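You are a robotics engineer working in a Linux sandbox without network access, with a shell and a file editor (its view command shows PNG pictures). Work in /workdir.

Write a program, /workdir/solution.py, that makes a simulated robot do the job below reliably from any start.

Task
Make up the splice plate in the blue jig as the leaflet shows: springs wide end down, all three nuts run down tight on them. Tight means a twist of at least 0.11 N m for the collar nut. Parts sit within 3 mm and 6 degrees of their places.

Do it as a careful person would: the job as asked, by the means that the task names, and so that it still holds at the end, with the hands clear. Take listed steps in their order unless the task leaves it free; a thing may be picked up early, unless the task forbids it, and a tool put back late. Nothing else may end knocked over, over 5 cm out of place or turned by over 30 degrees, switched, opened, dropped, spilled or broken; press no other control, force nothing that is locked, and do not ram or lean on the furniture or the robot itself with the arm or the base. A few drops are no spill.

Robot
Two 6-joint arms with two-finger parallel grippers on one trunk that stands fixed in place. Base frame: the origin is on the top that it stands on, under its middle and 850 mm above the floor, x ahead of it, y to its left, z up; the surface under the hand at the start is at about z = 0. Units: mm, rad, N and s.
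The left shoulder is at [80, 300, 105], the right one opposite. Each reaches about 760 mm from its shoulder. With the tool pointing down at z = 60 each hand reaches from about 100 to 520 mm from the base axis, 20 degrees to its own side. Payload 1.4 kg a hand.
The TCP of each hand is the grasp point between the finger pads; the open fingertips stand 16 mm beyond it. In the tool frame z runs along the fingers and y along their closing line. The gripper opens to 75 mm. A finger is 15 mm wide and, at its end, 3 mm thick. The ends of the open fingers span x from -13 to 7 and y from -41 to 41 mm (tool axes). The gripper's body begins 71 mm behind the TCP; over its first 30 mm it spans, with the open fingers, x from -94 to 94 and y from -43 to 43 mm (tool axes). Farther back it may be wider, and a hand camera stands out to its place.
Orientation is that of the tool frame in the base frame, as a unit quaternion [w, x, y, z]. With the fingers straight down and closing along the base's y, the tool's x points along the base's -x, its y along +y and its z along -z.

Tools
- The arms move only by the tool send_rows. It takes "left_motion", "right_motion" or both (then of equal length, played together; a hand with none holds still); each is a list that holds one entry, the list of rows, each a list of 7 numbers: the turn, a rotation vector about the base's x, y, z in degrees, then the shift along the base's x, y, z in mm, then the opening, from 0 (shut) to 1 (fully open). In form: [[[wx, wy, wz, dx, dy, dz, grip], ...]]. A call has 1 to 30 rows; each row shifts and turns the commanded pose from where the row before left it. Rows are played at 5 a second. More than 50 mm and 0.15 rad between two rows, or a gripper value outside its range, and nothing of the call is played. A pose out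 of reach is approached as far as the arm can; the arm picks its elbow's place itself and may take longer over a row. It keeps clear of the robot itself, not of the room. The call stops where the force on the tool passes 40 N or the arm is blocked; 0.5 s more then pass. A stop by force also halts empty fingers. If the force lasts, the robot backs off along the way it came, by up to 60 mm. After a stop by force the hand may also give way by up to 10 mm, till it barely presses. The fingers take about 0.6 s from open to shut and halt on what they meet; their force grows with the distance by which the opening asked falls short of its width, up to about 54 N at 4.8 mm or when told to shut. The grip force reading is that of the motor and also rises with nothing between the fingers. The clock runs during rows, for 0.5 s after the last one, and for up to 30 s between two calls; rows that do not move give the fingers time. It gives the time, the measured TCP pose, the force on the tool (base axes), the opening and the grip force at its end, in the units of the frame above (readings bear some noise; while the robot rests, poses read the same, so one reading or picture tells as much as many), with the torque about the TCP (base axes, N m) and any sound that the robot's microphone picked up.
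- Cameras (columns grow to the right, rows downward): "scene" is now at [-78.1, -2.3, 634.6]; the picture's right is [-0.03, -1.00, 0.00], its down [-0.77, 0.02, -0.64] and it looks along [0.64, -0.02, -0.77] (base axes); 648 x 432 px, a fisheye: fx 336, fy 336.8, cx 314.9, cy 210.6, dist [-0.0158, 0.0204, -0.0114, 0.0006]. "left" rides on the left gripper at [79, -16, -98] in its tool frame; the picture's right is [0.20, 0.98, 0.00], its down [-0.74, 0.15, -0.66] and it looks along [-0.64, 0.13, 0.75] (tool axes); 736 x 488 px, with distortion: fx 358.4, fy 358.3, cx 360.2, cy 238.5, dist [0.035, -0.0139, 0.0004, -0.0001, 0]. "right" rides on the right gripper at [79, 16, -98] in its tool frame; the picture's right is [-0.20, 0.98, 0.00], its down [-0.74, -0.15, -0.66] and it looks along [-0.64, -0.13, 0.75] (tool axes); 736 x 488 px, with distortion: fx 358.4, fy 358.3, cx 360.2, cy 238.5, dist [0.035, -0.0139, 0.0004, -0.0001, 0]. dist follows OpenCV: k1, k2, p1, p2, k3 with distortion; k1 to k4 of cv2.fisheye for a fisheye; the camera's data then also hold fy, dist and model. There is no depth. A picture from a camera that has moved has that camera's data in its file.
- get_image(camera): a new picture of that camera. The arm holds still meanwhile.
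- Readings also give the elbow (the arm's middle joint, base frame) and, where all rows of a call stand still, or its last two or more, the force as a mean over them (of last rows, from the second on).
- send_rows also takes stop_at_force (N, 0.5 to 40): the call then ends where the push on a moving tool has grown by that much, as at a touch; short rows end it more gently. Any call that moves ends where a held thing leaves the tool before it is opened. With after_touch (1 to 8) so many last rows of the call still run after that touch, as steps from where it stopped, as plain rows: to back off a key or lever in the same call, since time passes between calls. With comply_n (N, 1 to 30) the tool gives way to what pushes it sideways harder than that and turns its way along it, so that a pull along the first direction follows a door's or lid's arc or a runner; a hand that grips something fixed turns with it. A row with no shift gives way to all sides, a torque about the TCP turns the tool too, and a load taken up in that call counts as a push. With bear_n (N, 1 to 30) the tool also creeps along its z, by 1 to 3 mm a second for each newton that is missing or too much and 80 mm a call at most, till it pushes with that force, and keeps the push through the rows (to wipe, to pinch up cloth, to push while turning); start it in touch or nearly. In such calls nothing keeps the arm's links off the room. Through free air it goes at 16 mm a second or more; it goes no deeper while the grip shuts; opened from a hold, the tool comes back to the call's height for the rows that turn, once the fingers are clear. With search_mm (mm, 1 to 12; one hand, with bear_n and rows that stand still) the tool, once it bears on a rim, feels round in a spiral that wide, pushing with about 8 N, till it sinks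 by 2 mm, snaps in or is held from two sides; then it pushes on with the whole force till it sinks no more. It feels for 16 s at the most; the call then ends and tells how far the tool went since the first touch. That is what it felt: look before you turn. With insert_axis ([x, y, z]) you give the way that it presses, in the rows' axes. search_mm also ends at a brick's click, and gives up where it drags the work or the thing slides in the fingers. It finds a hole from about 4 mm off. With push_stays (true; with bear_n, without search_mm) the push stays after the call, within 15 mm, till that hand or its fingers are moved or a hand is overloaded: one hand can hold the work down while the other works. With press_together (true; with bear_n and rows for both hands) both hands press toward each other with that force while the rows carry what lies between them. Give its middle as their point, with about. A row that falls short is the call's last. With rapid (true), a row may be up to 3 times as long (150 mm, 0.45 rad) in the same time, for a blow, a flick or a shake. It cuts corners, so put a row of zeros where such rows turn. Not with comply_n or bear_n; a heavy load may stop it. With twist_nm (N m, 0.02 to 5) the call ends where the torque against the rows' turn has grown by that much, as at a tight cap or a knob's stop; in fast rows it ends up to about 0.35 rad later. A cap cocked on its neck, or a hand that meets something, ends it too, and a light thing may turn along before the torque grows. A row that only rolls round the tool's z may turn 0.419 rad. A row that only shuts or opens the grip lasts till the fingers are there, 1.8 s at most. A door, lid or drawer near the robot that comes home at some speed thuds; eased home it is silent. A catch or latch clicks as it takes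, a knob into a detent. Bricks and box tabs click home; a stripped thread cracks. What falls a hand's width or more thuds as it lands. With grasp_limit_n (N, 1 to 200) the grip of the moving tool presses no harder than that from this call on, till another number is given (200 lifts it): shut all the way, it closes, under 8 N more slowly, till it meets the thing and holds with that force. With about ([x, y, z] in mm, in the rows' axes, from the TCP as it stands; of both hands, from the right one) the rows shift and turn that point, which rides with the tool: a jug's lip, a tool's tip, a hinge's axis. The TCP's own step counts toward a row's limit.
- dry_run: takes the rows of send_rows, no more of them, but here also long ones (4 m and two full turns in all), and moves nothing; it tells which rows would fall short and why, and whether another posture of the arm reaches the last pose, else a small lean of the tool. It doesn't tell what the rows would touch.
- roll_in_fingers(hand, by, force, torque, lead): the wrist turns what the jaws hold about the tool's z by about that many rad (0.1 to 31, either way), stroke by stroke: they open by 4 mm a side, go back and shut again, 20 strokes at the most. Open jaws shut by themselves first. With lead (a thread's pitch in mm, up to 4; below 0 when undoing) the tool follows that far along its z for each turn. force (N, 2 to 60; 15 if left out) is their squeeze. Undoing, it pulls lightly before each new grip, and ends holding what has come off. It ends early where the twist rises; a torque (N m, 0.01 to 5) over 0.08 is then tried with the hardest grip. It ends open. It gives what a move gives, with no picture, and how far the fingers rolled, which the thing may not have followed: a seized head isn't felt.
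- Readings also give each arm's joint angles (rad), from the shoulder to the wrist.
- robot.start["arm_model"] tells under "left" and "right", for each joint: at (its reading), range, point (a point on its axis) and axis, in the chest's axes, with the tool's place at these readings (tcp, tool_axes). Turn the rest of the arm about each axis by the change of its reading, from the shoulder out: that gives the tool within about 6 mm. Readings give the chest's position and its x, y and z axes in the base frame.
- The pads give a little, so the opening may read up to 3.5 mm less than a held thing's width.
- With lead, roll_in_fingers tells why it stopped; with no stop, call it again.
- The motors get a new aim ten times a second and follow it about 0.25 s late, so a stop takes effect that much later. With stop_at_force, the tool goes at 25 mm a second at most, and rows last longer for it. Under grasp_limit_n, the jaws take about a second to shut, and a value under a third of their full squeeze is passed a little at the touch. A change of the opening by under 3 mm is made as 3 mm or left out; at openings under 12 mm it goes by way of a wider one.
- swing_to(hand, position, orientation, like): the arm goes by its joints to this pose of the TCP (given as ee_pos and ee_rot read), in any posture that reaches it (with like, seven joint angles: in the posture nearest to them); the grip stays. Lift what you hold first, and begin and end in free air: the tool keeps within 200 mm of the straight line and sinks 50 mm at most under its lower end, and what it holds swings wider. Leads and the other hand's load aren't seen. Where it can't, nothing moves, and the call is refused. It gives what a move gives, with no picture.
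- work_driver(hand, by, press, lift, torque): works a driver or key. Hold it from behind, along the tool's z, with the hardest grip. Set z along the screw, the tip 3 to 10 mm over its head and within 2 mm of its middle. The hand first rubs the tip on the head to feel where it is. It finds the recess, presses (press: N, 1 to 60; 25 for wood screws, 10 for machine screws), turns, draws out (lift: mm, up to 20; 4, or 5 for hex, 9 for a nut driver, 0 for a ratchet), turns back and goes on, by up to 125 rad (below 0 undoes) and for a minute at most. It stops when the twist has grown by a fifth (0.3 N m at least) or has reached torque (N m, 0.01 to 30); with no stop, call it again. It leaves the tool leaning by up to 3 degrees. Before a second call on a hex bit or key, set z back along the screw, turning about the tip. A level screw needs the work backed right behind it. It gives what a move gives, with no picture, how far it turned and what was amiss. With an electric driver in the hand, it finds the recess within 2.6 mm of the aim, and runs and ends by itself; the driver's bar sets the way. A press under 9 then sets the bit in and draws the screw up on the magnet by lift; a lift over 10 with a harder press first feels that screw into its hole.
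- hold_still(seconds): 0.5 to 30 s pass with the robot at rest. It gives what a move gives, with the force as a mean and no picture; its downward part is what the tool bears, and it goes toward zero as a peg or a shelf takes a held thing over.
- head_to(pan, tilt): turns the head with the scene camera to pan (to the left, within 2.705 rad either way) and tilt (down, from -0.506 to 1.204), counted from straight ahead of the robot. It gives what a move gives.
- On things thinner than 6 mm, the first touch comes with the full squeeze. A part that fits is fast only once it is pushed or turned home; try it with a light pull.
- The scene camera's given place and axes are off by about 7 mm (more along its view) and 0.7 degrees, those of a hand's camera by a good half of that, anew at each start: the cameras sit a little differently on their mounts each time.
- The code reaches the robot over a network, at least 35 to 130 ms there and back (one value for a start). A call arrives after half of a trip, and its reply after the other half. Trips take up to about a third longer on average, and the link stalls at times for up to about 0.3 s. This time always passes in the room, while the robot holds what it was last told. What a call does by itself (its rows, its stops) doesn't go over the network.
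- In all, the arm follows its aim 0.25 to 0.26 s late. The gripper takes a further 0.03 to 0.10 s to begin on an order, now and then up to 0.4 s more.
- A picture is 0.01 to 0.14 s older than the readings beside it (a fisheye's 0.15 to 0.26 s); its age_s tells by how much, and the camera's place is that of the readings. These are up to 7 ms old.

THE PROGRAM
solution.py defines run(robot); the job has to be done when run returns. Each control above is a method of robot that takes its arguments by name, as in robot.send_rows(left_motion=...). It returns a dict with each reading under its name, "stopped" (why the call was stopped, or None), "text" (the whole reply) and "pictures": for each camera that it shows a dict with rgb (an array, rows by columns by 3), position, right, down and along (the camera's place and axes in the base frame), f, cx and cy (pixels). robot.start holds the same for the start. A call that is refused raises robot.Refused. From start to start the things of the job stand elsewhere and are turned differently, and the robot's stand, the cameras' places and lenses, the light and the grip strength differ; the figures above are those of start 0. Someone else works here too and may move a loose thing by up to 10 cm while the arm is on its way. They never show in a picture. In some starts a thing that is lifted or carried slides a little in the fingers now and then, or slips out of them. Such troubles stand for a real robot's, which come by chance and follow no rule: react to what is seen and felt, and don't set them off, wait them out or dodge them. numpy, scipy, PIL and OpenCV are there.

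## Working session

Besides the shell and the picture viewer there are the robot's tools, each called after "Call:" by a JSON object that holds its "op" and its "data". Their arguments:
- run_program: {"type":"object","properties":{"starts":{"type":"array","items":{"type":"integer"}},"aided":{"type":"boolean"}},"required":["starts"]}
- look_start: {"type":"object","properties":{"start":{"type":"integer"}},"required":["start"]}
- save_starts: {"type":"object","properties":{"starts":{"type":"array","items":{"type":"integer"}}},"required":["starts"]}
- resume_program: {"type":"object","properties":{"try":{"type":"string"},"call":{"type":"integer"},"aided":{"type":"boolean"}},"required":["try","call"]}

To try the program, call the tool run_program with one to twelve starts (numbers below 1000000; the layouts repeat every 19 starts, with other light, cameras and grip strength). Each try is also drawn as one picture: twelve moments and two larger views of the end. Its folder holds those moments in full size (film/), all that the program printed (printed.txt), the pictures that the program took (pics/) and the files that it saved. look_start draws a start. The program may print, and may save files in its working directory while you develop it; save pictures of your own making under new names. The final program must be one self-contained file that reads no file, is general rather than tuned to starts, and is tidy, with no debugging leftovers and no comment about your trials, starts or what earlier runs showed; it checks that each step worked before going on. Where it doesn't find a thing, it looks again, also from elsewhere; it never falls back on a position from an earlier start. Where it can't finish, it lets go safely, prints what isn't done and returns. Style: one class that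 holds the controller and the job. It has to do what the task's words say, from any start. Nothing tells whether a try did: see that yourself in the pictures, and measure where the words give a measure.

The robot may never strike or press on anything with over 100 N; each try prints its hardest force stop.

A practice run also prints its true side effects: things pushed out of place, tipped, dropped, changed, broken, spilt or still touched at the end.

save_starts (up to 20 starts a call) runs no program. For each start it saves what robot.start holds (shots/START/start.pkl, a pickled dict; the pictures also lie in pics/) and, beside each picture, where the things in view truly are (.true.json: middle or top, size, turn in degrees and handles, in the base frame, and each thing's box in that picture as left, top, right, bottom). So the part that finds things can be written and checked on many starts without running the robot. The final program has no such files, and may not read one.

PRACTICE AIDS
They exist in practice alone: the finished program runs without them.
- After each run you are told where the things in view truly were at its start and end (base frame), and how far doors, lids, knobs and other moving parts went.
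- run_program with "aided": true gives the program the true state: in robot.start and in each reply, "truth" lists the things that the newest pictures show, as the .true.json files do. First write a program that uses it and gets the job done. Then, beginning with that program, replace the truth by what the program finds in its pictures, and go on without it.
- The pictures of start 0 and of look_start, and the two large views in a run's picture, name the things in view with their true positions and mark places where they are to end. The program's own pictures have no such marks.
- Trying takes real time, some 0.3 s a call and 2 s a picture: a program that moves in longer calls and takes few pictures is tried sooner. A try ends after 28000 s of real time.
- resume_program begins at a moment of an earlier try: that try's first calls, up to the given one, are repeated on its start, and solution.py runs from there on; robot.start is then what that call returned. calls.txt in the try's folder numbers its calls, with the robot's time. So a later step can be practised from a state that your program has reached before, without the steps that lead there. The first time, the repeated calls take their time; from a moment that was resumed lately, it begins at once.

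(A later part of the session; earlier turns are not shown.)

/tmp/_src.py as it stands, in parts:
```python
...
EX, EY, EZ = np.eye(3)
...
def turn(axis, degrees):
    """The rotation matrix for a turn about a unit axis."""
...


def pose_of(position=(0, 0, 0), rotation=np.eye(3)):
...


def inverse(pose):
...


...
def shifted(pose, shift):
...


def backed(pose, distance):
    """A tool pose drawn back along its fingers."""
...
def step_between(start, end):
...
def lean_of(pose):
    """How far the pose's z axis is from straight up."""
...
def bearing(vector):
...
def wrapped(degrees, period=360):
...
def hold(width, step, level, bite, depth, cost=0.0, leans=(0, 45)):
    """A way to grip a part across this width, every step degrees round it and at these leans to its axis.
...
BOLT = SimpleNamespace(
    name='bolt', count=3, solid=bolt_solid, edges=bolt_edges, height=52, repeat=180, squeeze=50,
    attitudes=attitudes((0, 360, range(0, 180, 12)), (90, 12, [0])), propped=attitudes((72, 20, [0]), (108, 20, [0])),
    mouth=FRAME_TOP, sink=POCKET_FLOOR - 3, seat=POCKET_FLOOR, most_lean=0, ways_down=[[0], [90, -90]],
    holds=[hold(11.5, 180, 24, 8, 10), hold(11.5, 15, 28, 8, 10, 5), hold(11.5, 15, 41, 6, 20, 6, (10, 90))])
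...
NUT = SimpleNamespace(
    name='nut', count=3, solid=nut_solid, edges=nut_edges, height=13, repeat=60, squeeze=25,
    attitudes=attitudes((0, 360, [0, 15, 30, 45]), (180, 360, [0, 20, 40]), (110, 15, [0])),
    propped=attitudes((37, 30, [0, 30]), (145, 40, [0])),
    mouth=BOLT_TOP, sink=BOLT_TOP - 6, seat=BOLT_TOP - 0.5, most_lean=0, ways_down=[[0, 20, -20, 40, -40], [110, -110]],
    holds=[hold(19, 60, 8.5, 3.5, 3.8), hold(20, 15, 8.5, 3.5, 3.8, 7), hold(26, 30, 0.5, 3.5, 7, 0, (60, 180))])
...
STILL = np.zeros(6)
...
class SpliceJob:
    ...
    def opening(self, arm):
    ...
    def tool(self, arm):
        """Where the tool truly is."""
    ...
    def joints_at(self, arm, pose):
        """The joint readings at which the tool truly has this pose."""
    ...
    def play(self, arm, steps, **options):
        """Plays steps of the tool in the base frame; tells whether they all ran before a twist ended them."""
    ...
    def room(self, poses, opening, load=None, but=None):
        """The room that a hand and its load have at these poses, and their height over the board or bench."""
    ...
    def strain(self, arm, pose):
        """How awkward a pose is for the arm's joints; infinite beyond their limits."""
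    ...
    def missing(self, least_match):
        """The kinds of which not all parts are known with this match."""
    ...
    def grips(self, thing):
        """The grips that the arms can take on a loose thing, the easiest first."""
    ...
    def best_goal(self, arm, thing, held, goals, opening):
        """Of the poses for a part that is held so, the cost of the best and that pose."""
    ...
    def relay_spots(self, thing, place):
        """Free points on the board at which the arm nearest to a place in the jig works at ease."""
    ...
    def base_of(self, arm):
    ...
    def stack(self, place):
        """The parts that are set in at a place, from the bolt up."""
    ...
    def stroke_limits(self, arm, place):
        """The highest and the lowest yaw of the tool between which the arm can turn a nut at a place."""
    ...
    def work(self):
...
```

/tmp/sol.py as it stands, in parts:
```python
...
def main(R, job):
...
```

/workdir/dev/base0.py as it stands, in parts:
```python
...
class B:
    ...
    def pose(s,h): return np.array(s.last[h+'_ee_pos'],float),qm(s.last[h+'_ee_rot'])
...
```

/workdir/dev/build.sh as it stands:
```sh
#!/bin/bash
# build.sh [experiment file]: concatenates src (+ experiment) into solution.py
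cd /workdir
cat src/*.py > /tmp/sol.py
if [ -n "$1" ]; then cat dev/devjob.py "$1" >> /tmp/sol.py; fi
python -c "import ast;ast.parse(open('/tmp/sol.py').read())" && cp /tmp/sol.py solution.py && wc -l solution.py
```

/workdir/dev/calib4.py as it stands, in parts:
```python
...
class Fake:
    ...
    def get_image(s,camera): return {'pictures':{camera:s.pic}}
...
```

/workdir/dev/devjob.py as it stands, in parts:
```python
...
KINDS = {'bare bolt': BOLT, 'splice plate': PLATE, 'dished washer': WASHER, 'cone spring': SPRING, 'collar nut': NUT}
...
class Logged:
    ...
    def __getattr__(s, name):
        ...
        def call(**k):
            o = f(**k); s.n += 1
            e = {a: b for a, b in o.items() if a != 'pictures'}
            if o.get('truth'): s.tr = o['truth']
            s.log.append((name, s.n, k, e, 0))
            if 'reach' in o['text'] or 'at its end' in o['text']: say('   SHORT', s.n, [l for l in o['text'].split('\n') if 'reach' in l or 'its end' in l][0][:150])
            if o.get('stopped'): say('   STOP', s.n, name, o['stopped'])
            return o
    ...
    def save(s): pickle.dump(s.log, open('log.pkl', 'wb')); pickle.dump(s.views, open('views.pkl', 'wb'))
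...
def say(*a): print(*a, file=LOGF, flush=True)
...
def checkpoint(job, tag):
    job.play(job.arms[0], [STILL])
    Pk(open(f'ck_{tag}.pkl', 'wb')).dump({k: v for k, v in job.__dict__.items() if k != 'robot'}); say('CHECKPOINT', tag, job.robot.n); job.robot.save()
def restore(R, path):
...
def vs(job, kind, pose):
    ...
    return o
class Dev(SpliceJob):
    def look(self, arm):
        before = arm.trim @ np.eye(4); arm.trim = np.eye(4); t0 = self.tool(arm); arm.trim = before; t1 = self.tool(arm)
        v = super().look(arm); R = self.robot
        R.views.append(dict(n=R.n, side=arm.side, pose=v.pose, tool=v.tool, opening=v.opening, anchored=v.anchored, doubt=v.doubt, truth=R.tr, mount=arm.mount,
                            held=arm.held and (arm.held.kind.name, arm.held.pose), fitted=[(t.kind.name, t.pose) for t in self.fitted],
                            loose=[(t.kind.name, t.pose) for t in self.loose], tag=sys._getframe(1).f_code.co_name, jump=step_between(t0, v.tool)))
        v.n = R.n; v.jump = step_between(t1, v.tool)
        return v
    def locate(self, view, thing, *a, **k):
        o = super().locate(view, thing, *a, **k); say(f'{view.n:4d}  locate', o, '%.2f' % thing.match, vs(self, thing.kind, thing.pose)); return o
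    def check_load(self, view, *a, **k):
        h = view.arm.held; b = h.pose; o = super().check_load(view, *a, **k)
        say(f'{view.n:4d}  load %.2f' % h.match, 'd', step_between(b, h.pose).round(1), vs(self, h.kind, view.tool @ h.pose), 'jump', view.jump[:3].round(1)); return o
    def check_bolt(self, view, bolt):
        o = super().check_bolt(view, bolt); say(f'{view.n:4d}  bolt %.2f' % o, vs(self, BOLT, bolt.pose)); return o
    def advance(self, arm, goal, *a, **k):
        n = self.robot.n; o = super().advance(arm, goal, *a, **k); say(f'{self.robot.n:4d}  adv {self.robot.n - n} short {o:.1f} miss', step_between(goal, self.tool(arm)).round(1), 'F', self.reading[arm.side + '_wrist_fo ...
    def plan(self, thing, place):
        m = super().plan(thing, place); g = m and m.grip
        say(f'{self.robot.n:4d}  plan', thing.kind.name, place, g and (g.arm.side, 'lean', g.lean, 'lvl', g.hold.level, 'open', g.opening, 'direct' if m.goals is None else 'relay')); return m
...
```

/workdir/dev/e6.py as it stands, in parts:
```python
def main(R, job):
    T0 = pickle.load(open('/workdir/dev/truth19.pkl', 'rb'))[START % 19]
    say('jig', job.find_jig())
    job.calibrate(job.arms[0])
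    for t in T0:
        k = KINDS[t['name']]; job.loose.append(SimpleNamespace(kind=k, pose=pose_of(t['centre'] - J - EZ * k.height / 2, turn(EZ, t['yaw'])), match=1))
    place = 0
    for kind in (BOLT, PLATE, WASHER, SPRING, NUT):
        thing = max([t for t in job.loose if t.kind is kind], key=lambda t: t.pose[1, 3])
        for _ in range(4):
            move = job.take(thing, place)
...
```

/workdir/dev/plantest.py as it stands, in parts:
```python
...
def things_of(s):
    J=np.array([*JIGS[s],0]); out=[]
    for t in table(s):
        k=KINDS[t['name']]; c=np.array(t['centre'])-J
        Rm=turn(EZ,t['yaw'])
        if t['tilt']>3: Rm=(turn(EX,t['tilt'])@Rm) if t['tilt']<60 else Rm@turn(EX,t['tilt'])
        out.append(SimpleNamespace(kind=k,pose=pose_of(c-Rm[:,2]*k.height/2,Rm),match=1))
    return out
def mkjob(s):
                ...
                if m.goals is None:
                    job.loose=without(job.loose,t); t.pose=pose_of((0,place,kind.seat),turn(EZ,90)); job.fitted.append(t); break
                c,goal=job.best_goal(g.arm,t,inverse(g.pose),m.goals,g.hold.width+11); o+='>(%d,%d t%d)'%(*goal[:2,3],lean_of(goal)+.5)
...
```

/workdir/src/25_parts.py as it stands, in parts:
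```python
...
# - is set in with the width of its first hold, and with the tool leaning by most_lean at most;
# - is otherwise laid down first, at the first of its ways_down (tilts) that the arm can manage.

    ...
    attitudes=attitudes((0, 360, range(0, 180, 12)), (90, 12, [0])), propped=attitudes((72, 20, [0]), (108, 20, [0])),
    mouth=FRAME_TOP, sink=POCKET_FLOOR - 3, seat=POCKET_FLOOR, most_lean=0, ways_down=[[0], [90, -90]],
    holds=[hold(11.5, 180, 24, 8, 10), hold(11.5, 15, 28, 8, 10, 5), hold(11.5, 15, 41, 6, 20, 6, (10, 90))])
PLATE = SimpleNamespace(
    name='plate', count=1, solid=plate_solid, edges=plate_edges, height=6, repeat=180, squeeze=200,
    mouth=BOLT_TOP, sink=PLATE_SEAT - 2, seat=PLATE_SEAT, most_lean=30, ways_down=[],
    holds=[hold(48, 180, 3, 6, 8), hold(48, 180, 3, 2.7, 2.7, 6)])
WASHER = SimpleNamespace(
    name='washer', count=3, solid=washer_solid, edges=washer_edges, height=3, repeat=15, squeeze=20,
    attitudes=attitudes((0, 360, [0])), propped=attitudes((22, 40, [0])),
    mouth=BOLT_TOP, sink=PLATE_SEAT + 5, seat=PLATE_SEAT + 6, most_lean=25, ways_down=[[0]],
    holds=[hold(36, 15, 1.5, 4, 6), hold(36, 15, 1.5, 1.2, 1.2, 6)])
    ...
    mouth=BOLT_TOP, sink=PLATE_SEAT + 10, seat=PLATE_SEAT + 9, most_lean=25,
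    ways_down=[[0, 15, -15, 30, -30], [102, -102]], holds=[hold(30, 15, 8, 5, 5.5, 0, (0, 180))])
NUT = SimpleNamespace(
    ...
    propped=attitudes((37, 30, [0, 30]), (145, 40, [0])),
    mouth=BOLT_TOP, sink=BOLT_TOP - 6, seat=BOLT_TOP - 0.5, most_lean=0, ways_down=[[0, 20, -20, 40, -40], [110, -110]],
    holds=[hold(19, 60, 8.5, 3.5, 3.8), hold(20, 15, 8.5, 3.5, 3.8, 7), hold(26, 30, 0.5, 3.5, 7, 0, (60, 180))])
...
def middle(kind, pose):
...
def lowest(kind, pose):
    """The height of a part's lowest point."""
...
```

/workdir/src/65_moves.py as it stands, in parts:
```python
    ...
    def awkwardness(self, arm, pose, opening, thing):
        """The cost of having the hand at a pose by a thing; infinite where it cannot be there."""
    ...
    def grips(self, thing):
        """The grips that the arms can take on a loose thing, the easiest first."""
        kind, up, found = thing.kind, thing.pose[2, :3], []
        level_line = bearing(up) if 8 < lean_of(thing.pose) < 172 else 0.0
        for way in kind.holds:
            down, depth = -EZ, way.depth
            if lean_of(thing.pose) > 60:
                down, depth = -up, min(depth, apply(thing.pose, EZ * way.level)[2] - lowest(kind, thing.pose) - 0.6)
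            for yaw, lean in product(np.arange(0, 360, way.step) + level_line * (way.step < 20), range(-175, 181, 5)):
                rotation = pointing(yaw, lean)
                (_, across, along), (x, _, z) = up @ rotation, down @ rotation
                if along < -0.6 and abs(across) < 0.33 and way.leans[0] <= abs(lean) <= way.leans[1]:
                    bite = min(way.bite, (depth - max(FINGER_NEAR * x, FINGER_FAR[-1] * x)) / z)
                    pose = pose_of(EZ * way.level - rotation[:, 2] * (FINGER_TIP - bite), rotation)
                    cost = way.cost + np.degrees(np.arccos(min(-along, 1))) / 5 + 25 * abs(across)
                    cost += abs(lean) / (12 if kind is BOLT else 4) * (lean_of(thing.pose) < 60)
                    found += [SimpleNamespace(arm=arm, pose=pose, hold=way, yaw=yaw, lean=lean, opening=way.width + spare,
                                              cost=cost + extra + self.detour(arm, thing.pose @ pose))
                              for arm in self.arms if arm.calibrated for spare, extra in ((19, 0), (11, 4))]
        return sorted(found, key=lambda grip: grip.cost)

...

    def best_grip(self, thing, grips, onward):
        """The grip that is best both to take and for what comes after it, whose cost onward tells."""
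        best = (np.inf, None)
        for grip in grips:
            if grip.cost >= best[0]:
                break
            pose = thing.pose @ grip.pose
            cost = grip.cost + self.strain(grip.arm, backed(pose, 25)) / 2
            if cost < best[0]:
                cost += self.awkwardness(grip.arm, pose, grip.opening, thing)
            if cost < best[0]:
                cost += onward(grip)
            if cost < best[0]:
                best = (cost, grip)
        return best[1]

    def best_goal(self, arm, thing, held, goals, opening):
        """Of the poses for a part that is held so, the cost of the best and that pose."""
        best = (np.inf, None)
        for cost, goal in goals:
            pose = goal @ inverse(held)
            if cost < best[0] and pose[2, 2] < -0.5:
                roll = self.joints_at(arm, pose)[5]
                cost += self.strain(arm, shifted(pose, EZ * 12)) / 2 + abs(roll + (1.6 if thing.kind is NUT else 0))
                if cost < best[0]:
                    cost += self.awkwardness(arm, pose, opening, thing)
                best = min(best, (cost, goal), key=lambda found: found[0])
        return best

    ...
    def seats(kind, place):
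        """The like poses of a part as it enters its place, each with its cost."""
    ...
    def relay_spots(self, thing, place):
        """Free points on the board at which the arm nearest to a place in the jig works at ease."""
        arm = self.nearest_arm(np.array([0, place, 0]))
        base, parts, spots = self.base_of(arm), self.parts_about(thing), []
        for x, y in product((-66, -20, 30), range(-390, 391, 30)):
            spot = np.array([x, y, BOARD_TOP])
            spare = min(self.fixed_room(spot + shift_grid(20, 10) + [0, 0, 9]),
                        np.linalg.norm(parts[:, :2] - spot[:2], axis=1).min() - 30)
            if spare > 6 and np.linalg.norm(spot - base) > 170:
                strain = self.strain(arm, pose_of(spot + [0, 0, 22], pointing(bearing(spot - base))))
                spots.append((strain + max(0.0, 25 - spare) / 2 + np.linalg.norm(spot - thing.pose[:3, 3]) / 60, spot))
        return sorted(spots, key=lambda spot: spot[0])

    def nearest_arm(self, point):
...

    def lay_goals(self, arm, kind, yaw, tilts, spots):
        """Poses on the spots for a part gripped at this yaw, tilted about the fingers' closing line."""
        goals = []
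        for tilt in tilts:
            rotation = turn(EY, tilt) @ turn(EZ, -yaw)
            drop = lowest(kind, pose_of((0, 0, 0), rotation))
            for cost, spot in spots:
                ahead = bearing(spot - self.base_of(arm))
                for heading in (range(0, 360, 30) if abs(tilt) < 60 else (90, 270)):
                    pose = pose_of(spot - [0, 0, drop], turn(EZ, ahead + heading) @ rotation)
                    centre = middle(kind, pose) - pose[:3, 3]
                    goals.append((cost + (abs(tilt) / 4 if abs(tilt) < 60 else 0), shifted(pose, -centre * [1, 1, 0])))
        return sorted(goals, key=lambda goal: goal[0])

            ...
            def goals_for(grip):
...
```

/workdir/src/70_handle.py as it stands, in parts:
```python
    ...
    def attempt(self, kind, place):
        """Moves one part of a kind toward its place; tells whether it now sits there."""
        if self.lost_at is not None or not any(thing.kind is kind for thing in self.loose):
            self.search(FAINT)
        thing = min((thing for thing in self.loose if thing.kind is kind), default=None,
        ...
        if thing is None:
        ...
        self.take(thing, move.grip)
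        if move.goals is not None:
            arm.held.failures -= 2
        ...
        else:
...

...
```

```bash
cd /workdir; python - <<'E'
p='dev/devjob.py'; s=open(p).read()
a=s.index("class Dev(")
s=s[:a]+'''def truths(job, near=None):
    return [(t['name'].split()[1], (t['centre'] - J).astype(int).tolist(), t['tilt'], int(t['yaw'])) for t in job.robot.tr or [] if t['name'] in KINDS and (near is None or np.abs(t['centre'] - J - [0, near, 0])[:2].max() < 30)]
class Dev(SpliceJob):
    def stamp(self): return f"{self.robot.n:4d} t{self.reading['time_s']:.0f}"
    def look(self, arm):
        t1 = self.tool(arm); v = super().look(arm); R = self.robot
        R.views.append(dict(n=R.n, side=arm.side, pose=v.pose, tool=v.tool, opening=v.opening, anchored=v.anchored, truth=R.tr, mount=arm.mount,
                            held=arm.held and (arm.held.kind.name, arm.held.pose), fitted=[(t.kind.name, t.pose) for t in self.fitted],
                            loose=[(t.kind.name, t.pose) for t in self.loose], tag=sys._getframe(1).f_code.co_name, jump=step_between(t1, v.tool)))
        v.n = R.n; v.jump = step_between(t1, v.tool)
        return v
    def calibrate(self, arm): super().calibrate(arm); say(self.stamp(), 'calibrated', arm.side, arm.calibrated)
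    def note(self, thing):
        super().note(thing)
        if any(t is thing for t in self.loose): say(self.stamp(), ' note %.2f' % thing.match, vs(self, thing.kind, thing.pose))
    def search(self, *a, **k):
        say(self.stamp(), 'search', self.lost_at, [k.name for k in self.missing(a[0])]); super().search(*a, **k); say(self.stamp(), 'searched; missing', [k.name for k in self.missing(a[0])])
    def locate(self, view, thing, *a, **k):
        super().locate(view, thing, *a, **k); say(self.stamp(), ' locate %.2f' % thing.match, vs(self, thing.kind, thing.pose))
    def check_load(self, view, *a, **k):
        h = view.arm.held; b = h.pose; super().check_load(view, *a, **k)
        say(self.stamp(), ' load %.2f' % h.match, 'd', step_between(b, h.pose).round(0), vs(self, h.kind, view.tool @ h.pose), 'jump', view.jump[:3].round(1))
    def check_bolt(self, view, place):
        b = self.stack(place)[0]; p = b.pose; super().check_bolt(view, place); say(self.stamp(), ' bolt', p is not b.pose, vs(self, BOLT, b.pose))
    def check_seat(self, view, kind, place):
        o = super().check_seat(view, kind, place); say(self.stamp(), ' seat %.2f' % o.match, o.kind and vs(self, kind, o.pose)); return o
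    def check_nut(self, view, nut, place):
        b = nut.pose; super().check_nut(view, nut, place); say(self.stamp(), ' nut dz %.1f dyaw %.0f' % (nut.pose[2, 3] - b[2, 3], wrapped(bearing(nut.pose[:3, 0]) - bearing(b[:3, 0]), 60)), vs(self, NUT, nut.pose))
    def roll(self, arm, start, degrees, *a, **k):
        o = super().roll(arm, start, degrees, *a, **k); r = self.reading
        if degrees < 0: say(self.stamp(), ' roll %.0f' % degrees, o, 'tool', self.tool(arm)[:3, 3].round(1), 'w', r[arm.side + '_width'], 'F', r[arm.side + '_wrist_force'], 'Tz', r[arm.side + '_wrist_torque'][2])
        return o
    def advance(self, arm, goal, *a, **k):
        n = self.robot.n; o = super().advance(arm, goal, *a, **k); say(self.stamp(), f' adv {self.robot.n - n} short {o:.1f} miss', step_between(goal, self.tool(arm))[:3].round(1), 'F', self.reading[arm.side + '_wrist_force']); return o
    def plan(self, thing, place):
        m = super().plan(thing, place); g = m and m.grip
        say(self.stamp(), ' plan', thing.kind.name, place, g and (g.arm.side, 'lean', g.lean, 'lvl', g.hold.level, 'bite', g.hold.bite, 'open', g.opening, 'direct' if m.goals is None else 'relay')); return m
    def take(self, thing, grip):
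        try: super().take(thing, grip)
        finally: say(self.stamp(), ' width', self.opening(grip.arm))
    def let_go(self, arm):
        o = super().let_go(arm); say(self.stamp(), ' let go', vs(self, o.kind, o.pose)); return o
    def attempt(self, kind, place):
        say(self.stamp(), 'ATTEMPT', kind.name, place, 'cpu %.0f' % time.process_time())
        try: return super().attempt(kind, place)
        except Exception as e: say(self.stamp(), 'TROUBLE', repr(e), [f.name for f in traceback.extract_tb(e.__traceback__)][1:]); raise
    def recover(self):
        try: return super().recover()
        except Exception as e: say(self.stamp(), 'TROUBLE in recover', repr(e)); raise
    def fit(self, kind, place):
        if any(t.kind is kind and t.place == place for t in self.fitted): return
        checkpoint(self, f'{kind.name}{place:.0f}'); super().fit(kind, place); say(self.stamp(), 'FITTED', kind.name, place, truths(self, place))
def run(robot):
    R = Logged(robot); job = restore(R, RESUME) if RESUME else Dev(R)
    try: main(R, job)
    except Exception as e: say(traceback.format_exc()); print('EXC', repr(e))
    say('END', job.stamp(), 'cpu %.0f' % time.process_time(), truths(job)); R.save()
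RESUME = None
'''
s=s.replace("    job.play(job.arms[0], [STILL])\n","    job.reading = job.robot.hold_still(seconds=0.5)\n")
open(p,'w').write(s)
open('dev/e7.py','w').write('''def main(R, job):
    job.work(); R.get_image(camera='scene')
''')
p='dev/plantest.py'; s=open(p).read()
s=s.replace("match=1))","match=1,failures=0))").replace("job.fitted.append(t); break","job.fitted.append(t); o+=('[%d %d]'%job.stroke_limits(g.arm,place) if kind is NUT else ''); break")
open(p,'w').write(s)
E
cd dev;  export OMP_NUM_THREADS=1 OPENBLAS_NUM_THREADS=1; (python plantest.py 0 2 5 & python plantest.py 11 13 14; wait)
```

```text
0  | B l0 l0 l0 | P l0 | W l-10 r0 r0 | S l25 r0 r0 | N l0[97 -146] r0>(-20,-180 t0)l0[77 -162] r0>(-66,-180 t0)l0[64 -171] 4s
11  | B l-65>(-84,318 t90)l-90>(-84,318 t90)l-90>(-84,318 t90)l-90>(-84,318 t90)l-90>(-84,318 t90) l0 l0 | P l0 | W l0 r20 r0 | S l-15 r20 r0 | N l20>(30,-180 t0)l0[109 -134] r0>(30,-180 t0)l0[87 -156] r145>(-15,-183 t110)r85>(-22,-183 t40)l0[71 -168] 7s
2  | B l0 l5>(-66,390 t0)l0 l0 | P l0 | W r0 r0 r0 | S l0 r0 r-45>(-63,-390 t15)r0 | N l0[77 -162] r0>(-66,-90 t0)l0[64 -171] 5s
13  | B l-50>(-66,60 t0)l0 l0 | P l0 | W r0 r0 r0 | S r0 r0 r0 | N r-15>(-66,-120 t0)l0[72 -171] r0>(-66,-120 t0)l0[59 -180] r0[171 -72] 4s
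5  | B l30>(30,-180 t0)l0 l50>(-66,150 t0)l0 l0 | P l25 | W l0 l0 l0 | S l0 l0 l0 | N l0[171 -64] l0[162 -77] l20>(-66,-330 t0)l0[146 -97] 3s
14  | B l0 l0 l0 | P l0 | W l0 l0 r0 | S l0 l0 r0 | N l0[126 -126] r0>(30,-180 t0)l0[93 -154] r0>(30,-180 t0)l0[72 -171] 3s
```

```bash
cd /workdir/dev; cat > /tmp/t.py <<'E'
from plantest import *
job=mkjob(11); t=max([t for t in job.loose if t.kind is BOLT],key=lambda t:t.pose[1,3]); print(t.pose)
m=job.plan(t,100); g=m.grip; c,goal=job.best_goal(g.arm,t,inverse(g.pose),m.goals,g.hold.width+11); t.pose=goal; print(goal, job.base_of(g.arm))
print([(round(c,1),s[:2]) for c,s in job.relay_spots(t,100)[:6]])
for g in job.grips(t):
    if g.arm.side=='left' and abs(g.lean)<=60 and g.opening>28:
        P=t.pose@g.pose; print(g.yaw,g.lean,P[:3,3].round(),P[:3,2].round(2),'strain %.0f %.0f'%(job.strain(g.arm,P),job.strain(g.arm,backed(P,25))),np.round(job.room([P],g.opening,but=t),1),np.degrees(job.joints_at(g.arm,P)).round())
E
PYTHONPATH=. python /tmp/t.py | head -50
```

```text
Traceback (most recent call last):
  File "/tmp/t.py", line 1, in <module>
    from plantest import *
  File "/workdir/dev/plantest.py", line 1, in <module>
    from lib import *
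  File "/workdir/dev/lib.py", line 3, in <module>
    from mont import mont
  File "/workdir/dev/mont.py", line 1, in <module>
    import sys,cv2,numpy as np
ModuleNotFoundError: No module named 'cv2'
```

```bash
cd /workdir/dev; echo $PYTHONPATH; cp /tmp/t.py t.py; python t.py | head -50
```

```text
[[  1.     0.    -0.05 165.36]
 [ -0.05   0.    -1.   503.96]
 [  0.     1.     0.     6.  ]
 [  0.     0.     0.     1.  ]]
[[  0.72  -0.     0.7  -84.14]
 [  0.7    0.    -0.72 318.63]
 [  0.     1.     0.    18.  ]
 [  0.     0.     0.     1.  ]] [-220.  150.    0.]
[(np.float64(6.9), array([-66., 300.])), (np.float64(7.4), array([-66., 330.])), (np.float64(7.7), array([-66., 390.])), (np.float64(7.8), array([-66., 360.])), (np.float64(8.6), array([ -66., -180.])), (np.float64(8.6), array([ -20., -180.]))]
89.99999999999999 -60 [-50. 284.  31.] [-0.35  0.36 -0.87] strain 3 5 [3.1 0.6] [  26.   -3.  116.   63.  -28. -110.]
270.0 60 [-51. 285.  29.] [-0.35  0.36 -0.87] strain 0 0 [-3.6  0.6] [ 11.  11. 113.  60. -25.  53.]
89.99999999999999 -55 [-49. 283.  31.] [-0.4   0.41 -0.82] strain 6 inf [3.  0.6] [  23.    0.  115.   66.  -32. -116.]
270.0 55 [-50. 284.  29.] [-0.4   0.41 -0.82] strain 0 0 [-6.8  0.6] [  9.  15. 111.  62. -28.  49.]
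89.99999999999999 -45 [-56. 290.  30.] [-0.49  0.51 -0.71] strain inf inf [-12.6   0.6] [  19.    6.  113.   71.  -40. -124.]
270.0 45 [-58. 292.  27.] [-0.49  0.51 -0.71] strain 0 0 [-17.6  -7.5] [  8.  22. 110.  64. -35.  44.]
89.99999999999999 -50 [-48. 282.  31.] [-0.45  0.46 -0.77] strain inf inf [-4.5  0.6] [  19.    3.  113.   69.  -36. -121.]
270.0 50 [-50. 283.  28.] [-0.45  0.46 -0.77] strain 0 0 [-12.2   0.6] [  7.  20. 110.  64. -31.  45.]
89.99999999999999 -40 [-55. 289.  29.] [-0.53  0.55 -0.64] strain inf inf [-20.8  -9.4] [  16.   10.  112.   74.  -42. -130.]
270.0 40 [-58. 292.  26.] [-0.53  0.55 -0.64] strain 0 0 [-26.1 -18. ] [  6.  27. 109.  67. -37.  40.]
89.99999999999999 -45 [-47. 281.  30.] [-0.49  0.51 -0.71] strain inf inf [-12.5   0.6] [  16.    7.  111.   73.  -39. -127.]
270.0 45 [-49. 283.  27.] [-0.49  0.51 -0.71] strain 0 0 [-18.5  -7.5] [  5.  24. 108.  66. -33.  41.]
89.99999999999999 -40 [-46. 280.  29.] [-0.53  0.55 -0.64] strain inf inf [-20.1  -9.4] [  13.   12.  110.   76.  -41. -133.]
270.0 40 [-49. 282.  26.] [-0.53  0.55 -0.64] strain 0 0 [-25.3 -18. ] [  4.  29. 106.  69. -36.  37.]
255.0 60 [-49. 287.  29.] [-0.51  0.2  -0.84] strain 0 0 [-4.2 -4.1] [ 15.  20. 103.  70. -19.  60.]
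285.0 60 [-53. 283.  29.] [-0.19  0.51 -0.84] strain 0 0 [-5.1 -4.1] [  6.   4. 122.  49. -32.  45.]
435.0 -60 [-48. 286.  31.] [-0.51  0.2  -0.84] strain 1 2 [-2.  -4.1] [  29.   11.  104.   74.  -25. -106.]
104.99999999999999 -60 [-53. 281.  31.] [-0.19  0.51 -0.84] strain 6 inf [-1.2 -4.1] [  22.  -16.  128.   53.  -33. -116.]
255.0 55 [-48. 286.  28.] [-0.55  0.26 -0.79] strain 0 0 [-8.9 -4.1] [ 12.  23. 103.  72. -22.  57.]
285.0 55 [-52. 282.  28.] [-0.25  0.56 -0.79] strain 0 0 [-11.9  -4.1] [  4.   9. 120.  52. -35.  41.]
435.0 -55 [-47. 285.  30.] [-0.55  0.26 -0.79] strain 3 4 [-2.  -4.1] [  26.   13.  103.   76.  -29. -110.]
104.99999999999999 -55 [-52. 281.  30.] [-0.25  0.56 -0.79] strain inf inf [-3.5 -4.1] [  18.  -12.  126.   57.  -37. -123.]
255.0 45 [-57. 294.  27.] [-0.62  0.38 -0.68] strain 0 0 [-18.8 -18.4] [ 11.  28. 103.  73. -29.  52.]
285.0 45 [-60. 291.  27.] [-0.36  0.63 -0.68] strain 0 0 [-20.8 -18.4] [  4.  18. 117.  56. -41.  34.]
104.99999999999999 -45 [-59. 288.  29.] [-0.36  0.63 -0.68] strain inf inf [-16.6  -8.2] [  14.   -4.  123.   63.  -45. -133.]
435.0 -45 [-54. 292.  29.] [-0.62  0.38 -0.68] strain inf inf [-11.9  -8.2] [  23.   16.  103.   79.  -36. -116.]
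255.0 50 [-48. 285.  27.] [-0.59  0.32 -0.74] strain 0 0 [-11.7  -8.2] [ 10.  27. 102.  73. -25.  54.]
285.0 50 [-52. 282.  27.] [-0.31  0.6  -0.74] strain 0 0 [-15.   -8.2] [  3.  14. 117.  55. -38.  36.]
104.99999999999999 -50 [-51. 280.  30.] [-0.31  0.6  -0.74] strain inf inf [-7.4 -4.1] [  14.   -7.  124.   61.  -41. -130.]
435.0 -50 [-46. 284.  30.] [-0.59  0.32 -0.74] strain 5 inf [-2.  -4.1] [  23.   15.  102.   78.  -32. -114.]
255.0 40 [-57. 293.  26.] [-0.65  0.43 -0.62] strain inf inf [-26.8 -28.5] [  9.  32. 103.  75. -32.  49.]
285.0 40 [-59. 290.  26.] [-0.42  0.66 -0.62] strain 0 0 [-28.4 -28.5] [  3.  23. 114.  60. -44.  30.]
435.0 -40 [-53. 291.  29.] [-0.65  0.43 -0.62] strain inf inf [-19.1 -18.9] [  20.   19.  102.   82.  -39. -121.]
104.99999999999999 -40 [-57. 287.  29.] [-0.42  0.66 -0.62] strain inf inf [-21.7 -18.9] [  11.    2.  121.   68.  -47. -141.]
255.0 45 [-48. 284.  27.] [-0.62  0.38 -0.68] strain 0 inf [-17.2 -18.4] [  9.  30. 101.  75. -28.  50.]
285.0 45 [-51. 281.  27.] [-0.36  0.63 -0.68] strain 0 0 [-20.5 -18.4] [  2.  20. 115.  58. -40.  32.]
104.99999999999999 -45 [-50. 279.  29.] [-0.36  0.63 -0.68] strain inf inf [-15.4  -8.2] [  11.   -1.  121.   65.  -44. -137.]
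435.0 -45 [-45. 283.  29.] [-0.62  0.38 -0.68] strain inf inf [-8.9 -8.2] [  20.   18.  101.   81.  -35. -119.]
255.0 40 [-47. 284.  26.] [-0.65  0.43 -0.62] strain inf inf [-23.9 -28.5] [  7.  34. 100.  76. -31.  47.]
285.0 40 [-50. 281.  26.] [-0.42  0.66 -0.62] strain 0 0 [-26.8 -28.5] [  1.  25. 112.  62. -42.  27.]
435.0 -40 [-44. 282.  29.] [-0.65  0.43 -0.62] strain inf inf [-17.2 -18.9] [  17.   21.  100.   84.  -37. -123.]
```

```bash
cd /workdir; python - <<'E'
p='src/65_moves.py'; s=open(p).read()
a=s.index("    def best_grip("); b=s.index("    def best_goal(")
s=s[:a]+'''    def best_move(self, thing, grips, goals_for):
        """Of the grips the one that is best both to take and to reach one of its goals with; or None."""
        best, onward = (np.inf, None), {}
        for grip in grips:
            if grip.cost >= best[0]:
                break
            if grip.taking is None:
                pose = thing.pose @ grip.pose
                grip.taking = self.strain(grip.arm, backed(pose, 25)) / 2
                grip.taking += self.awkwardness(grip.arm, pose, grip.opening, thing) if grip.taking < np.inf else 0
            key = (grip.arm.side, id(grip.hold), grip.lean, round(grip.yaw) % thing.kind.repeat)
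            if grip.cost + grip.taking < best[0]:
                if key not in onward:
                    onward[key] = self.best_goal(grip.arm, thing, inverse(grip.pose), goals_for(grip), grip.hold.width + 11)[0]
                best = min(best, (grip.cost + grip.taking + onward[key], grip), key=lambda found: found[0])
        return best[1] and SimpleNamespace(grip=best[1], goals=goals_for(best[1]), direct=False)

'''+s[b:]
s=s.replace("yaw=yaw, lean=lean, opening=way.width + spare,\n","yaw=yaw, lean=lean, opening=way.width + spare, taking=None,\n")
s=s.replace("product((-66, -20, 30), range(-390, 391, 30))","product((-66, -20, 30, 190), range(-390, 391, 30))")
s=s.replace('''                spots.append((strain + max(0.0, 25 - spare) / 2 + np.linalg.norm(spot - thing.pose[:3, 3]) / 60, spot))
        return sorted(spots, key=lambda spot: spot[0])''','''                spots.append((strain + max(0.0, 25 - spare) / 2 + np.linalg.norm(spot - thing.pose[:3, 3]) / 60, spot))
        return sorted((spot for spot in spots if spot[0] < np.inf), key=lambda spot: spot[0])''')
a=s.index("    def lay_goals(")
s=s[:a]+'''    def lay_goals(self, kind, grip, tilts, spots, headings):
        """Poses on the spots for a gripped part, tilted about the fingers' closing line toward the headings."""
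        goals, base = [], self.base_of(grip.arm)
        for (cost, spot), tilt in product([spot for spot in spots if np.linalg.norm(spot[1] - base) < 440][:4], tilts):
            rotation = turn(EY, tilt) @ turn(EZ, -grip.yaw)
            drop = lowest(kind, pose_of((0, 0, 0), rotation))
            for heading in headings:
                pose = pose_of((0, 0, -drop), turn(EZ, heading + 180 * (tilt < 0)) @ rotation)
                goals.append((cost + abs(tilt) / 4, shifted(pose, spot - middle(kind, pose) * [1, 1, 0])))
        return sorted(goals, key=lambda goal: goal[0])

    def stand_up(self, thing, grips, spots):
        """The best move that leaves a thing upright on one of the spots, or None."""
        kind = thing.kind
        return self.best_move(thing, grips, lambda grip: self.lay_goals(kind, grip, kind.rights_from, spots, range(0, 360, 30)))

    def turn_over(self, thing, grips, spots):
        """A move that leaves a thing on its side, where and how it can then be stood up; or None."""
        kind, now = thing.kind, thing.pose
        for spot, heading in product(spots[:12:2], range(0, 360, 45)):
            move = self.best_move(thing, grips, lambda grip: self.lay_goals(kind, grip, (kind.side, -kind.side), [spot], [heading]))
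            if move:
                thing.pose = move.goals[0][1]
                onward = self.stand_up(thing, self.grips(thing), spots)
                thing.pose = now
                if onward and onward.grip.taking < 12:
                    return move
        return None

    def plan(self, thing, place):
        """The next move for a loose thing: into the jig if it can, else to where it lies better; or None."""
        kind, grips, move = thing.kind, self.grips(thing), None
        if lean_of(thing.pose) < 8 or kind is WASHER:
            arms = [self.nearest_arm(EY * place)] if kind is NUT else self.arms
            fit = [grip for grip in grips if abs(grip.lean) <= kind.most_lean and grip.hold.width == kind.holds[0].width
                   and any(grip.arm is arm for arm in arms)]
            move = self.best_move(thing, fit, lambda _: self.seats(kind, place))
        if move:
            move.direct = True
        elif kind is not PLATE:
            spots = self.relay_spots(thing, place)
            move = self.stand_up(thing, grips, spots) or (kind.side and self.turn_over(thing, grips, spots))
        return move
'''
s=s.replace("self.nearest_arm(np.array([0, place, 0]))","self.nearest_arm(EY * place)")
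open(p,'w').write(s)
p='src/25_parts.py'; s=open(p).read()
s=s.replace("# - is otherwise laid down first, at the first of its ways_down (tilts) that the arm can manage.","# - comes to stand when let go at one of the tilts rights_from, and lies on its side at the tilt side.")
s=s.replace("ways_down=[[0], [90, -90]],","rights_from=[0], side=90,").replace(" ways_down=[],","").replace("ways_down=[[0]],","rights_from=[0], side=None,")
s=s.replace("ways_down=[[0, 15, -15, 30, -30], [102, -102]],","rights_from=[0, 15, -15, 30, -30], side=102,").replace("ways_down=[[0, 20, -20, 40, -40], [110, -110]],","rights_from=[0, 20, -20, 40, -40], side=110,")
open(p,'w').write(s)
p='src/70_handle.py'; s=open(p).read()
s=s.replace("if move.goals is not None:","if not move.direct:")
open(p,'w').write(s)
for p in ('dev/devjob.py','dev/plantest.py'):
    s=open(p).read(); s=s.replace("m.goals is None","m.direct"); open(p,'w').write(s)
E
cd dev;  export OMP_NUM_THREADS=1 OPENBLAS_NUM_THREADS=1; (python plantest.py 0 1 2 3 4 5 6 7 8 9 & python plantest.py 10 11 12 13 14 15 16 17 18; wait) | sed 's/\[[-0-9 ]*\]//g'
```

```text
0  | B l0 l0 l0 | P l0 | W l-10 r0 r0 | S l25 r0 r0 | N l0 r0>(-20,-180 t0)l0 r0>(-20,-180 t0)l0 4s
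10  | B l0 l0 l0 | P l0 | W l-10 r0 r0 | S r40>(-20,-180 t0)l0 r0 r0 | N r0>(-20,-180 t0)l0 r5>(-20,-180 t0)l0 r-10>(-20,-180 t0)l0 5s
1  | B l-50>(190,330 t0)l0 l40>(190,270 t0)l0 l0 | P l0 | W l-10 r0 r0 | S l0 r0 r-35>(-66,-180 t0)l0 | N l0 r0>(-20,-180 t0)l0 r-10>(-20,-180 t0)l0 5s
11  | B l-50>(-66,300 t0)l0 l0 l0 | P l0 | W l0 r20 r0 | S l-15 r20 r0 | N l20>(30,-180 t0)l0 r0>(30,-180 t0)l0 r145>(25,-175 t110)r-75>(-24,-180 t40)l0 8s
2  | B l0 l5>(190,270 t0)l0 l0 | P l0 | W r0 r0 r0 | S l0 r0 r45>(190,-390 t0)r0 | N l0 r0>(-66,-90 t0)l0 4s
12  | B l0 l0 l0 | P l0 | W l-5 r0 r0 | S l25 r0 r0 | N r-10>(-20,-180 t0)l0 r0>(30,-180 t0)l0 r0>(30,-180 t0)l0 4s
3  | B l0 l0 | P l0 | W l-10 r0 r0 | S l25 r0 r0 | N r0>(-20,-180 t0)l0 r0>(-20,-180 t0)l0 r0>(-20,-180 t0)l0 4s
4  | B l0 l0 l0 | P l0 | W r-10 r0 r0 | S r-10 r0 r0 | N l0 r0>(-66,-180 t0)l0 r0 4s
13  | B l-50>(190,330 t0)l0 l0 | P l0 | W r0 r0 r0 | S r0 r0 r0 | N r-15>(-66,-120 t0)l0 r0>(-66,-120 t0)l0 r0 5s
5  | B l30>(30,-180 t0)l0 l50>(30,-180 t0)l0 l0 | P l25 | W l0 l0 l0 | S l0 l0 l0 | N l0 l0 l20>(-66,-300 t0)l0 3s
14  | B l0 l0 l0 | P l0 | W l0 l0 r0 | S l0 l0 r0 | N l0 r0>(30,-180 t0)l0 r0>(30,-180 t0)l0 3s
15  | B l0 l0 l0 | P l0 | W r-10 r0 r0 | S r-10 r0 r0 | N l0 r0>(-66,-180 t0)l0 3s
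6  | B l0 l-35>(190,270 t0)l0 | P l0 | W l0 l-10 r0 | S l10 r-10 r-15 | N l0 r0>(-20,-180 t0)l0 r0>(30,-180 t0)l0 5s
16  | B l0 l0 l-35>(190,270 t0)l0 | P l0 | W l0 r20 r0 | S l-25 r20 r-35>(-66,-210 t0)l0 | N l0 r0>(-20,-180 t0)l0 r-45>(-21,-178 t20)l0 6s
7  | B l0 l0 l-40>(-66,30 t0)l0 | P l0 | W r20 r0 r0 | S r20 r0 r0 | N l0 r0>(-66,-150 t0)l0 r0 6s
17  | B l0 l0 | P l0 | W l-10 r0 r0 | S l0 r0 r0 | N r5>(-20,-180 t0)l0 r0>(-20,-180 t0)l0 r0>(-20,-180 t0)l0 4s
8  | B l0 l0 l0 | P l0 | W l-5 r0 r0 | S l20 r0 r0 | N r0>(30,-180 t0)l0 r0>(30,-180 t0)l0 r45>(30,-180 t0)l0 4s
9  | B l0 l0 l0 | P l0 | W l0 r20 r0 | S l-15 r20 r0 | N l0 r0>(30,-180 t0)l0 r-5>(30,-180 t0)l0 4s
18  | B l45>(-66,-180 t0)l0 l0 l0 | P l0 | W l0 l0 r0 | S l10 l-10 r-35>(-66,-300 t0)l0 | N l0 r0>(30,-180 t0)l0 r145>(25,-175 t110)r-75>(-24,-180 t40)l0 9s
```

```bash
cd /workdir; python - <<'E'
p='dev/devjob.py'; s=open(p).read()
s=s.replace("            o = f(**k); s.n += 1\n","""            try: o = f(**k)
            except s.Refused as e:
                say('   REFUSED', s.n, name, str(e)[:300])
                if name != 'send_rows': raise
                o = f(**k, rapid=True)
            s.n += 1
""")
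open(p,'w').write(s)
E
dev/build.sh dev/e7.py; python -m pyflakes solution.py 2>&1 | head
```

```text
1774 solution.py
python3.13: No module named pyflakes
```

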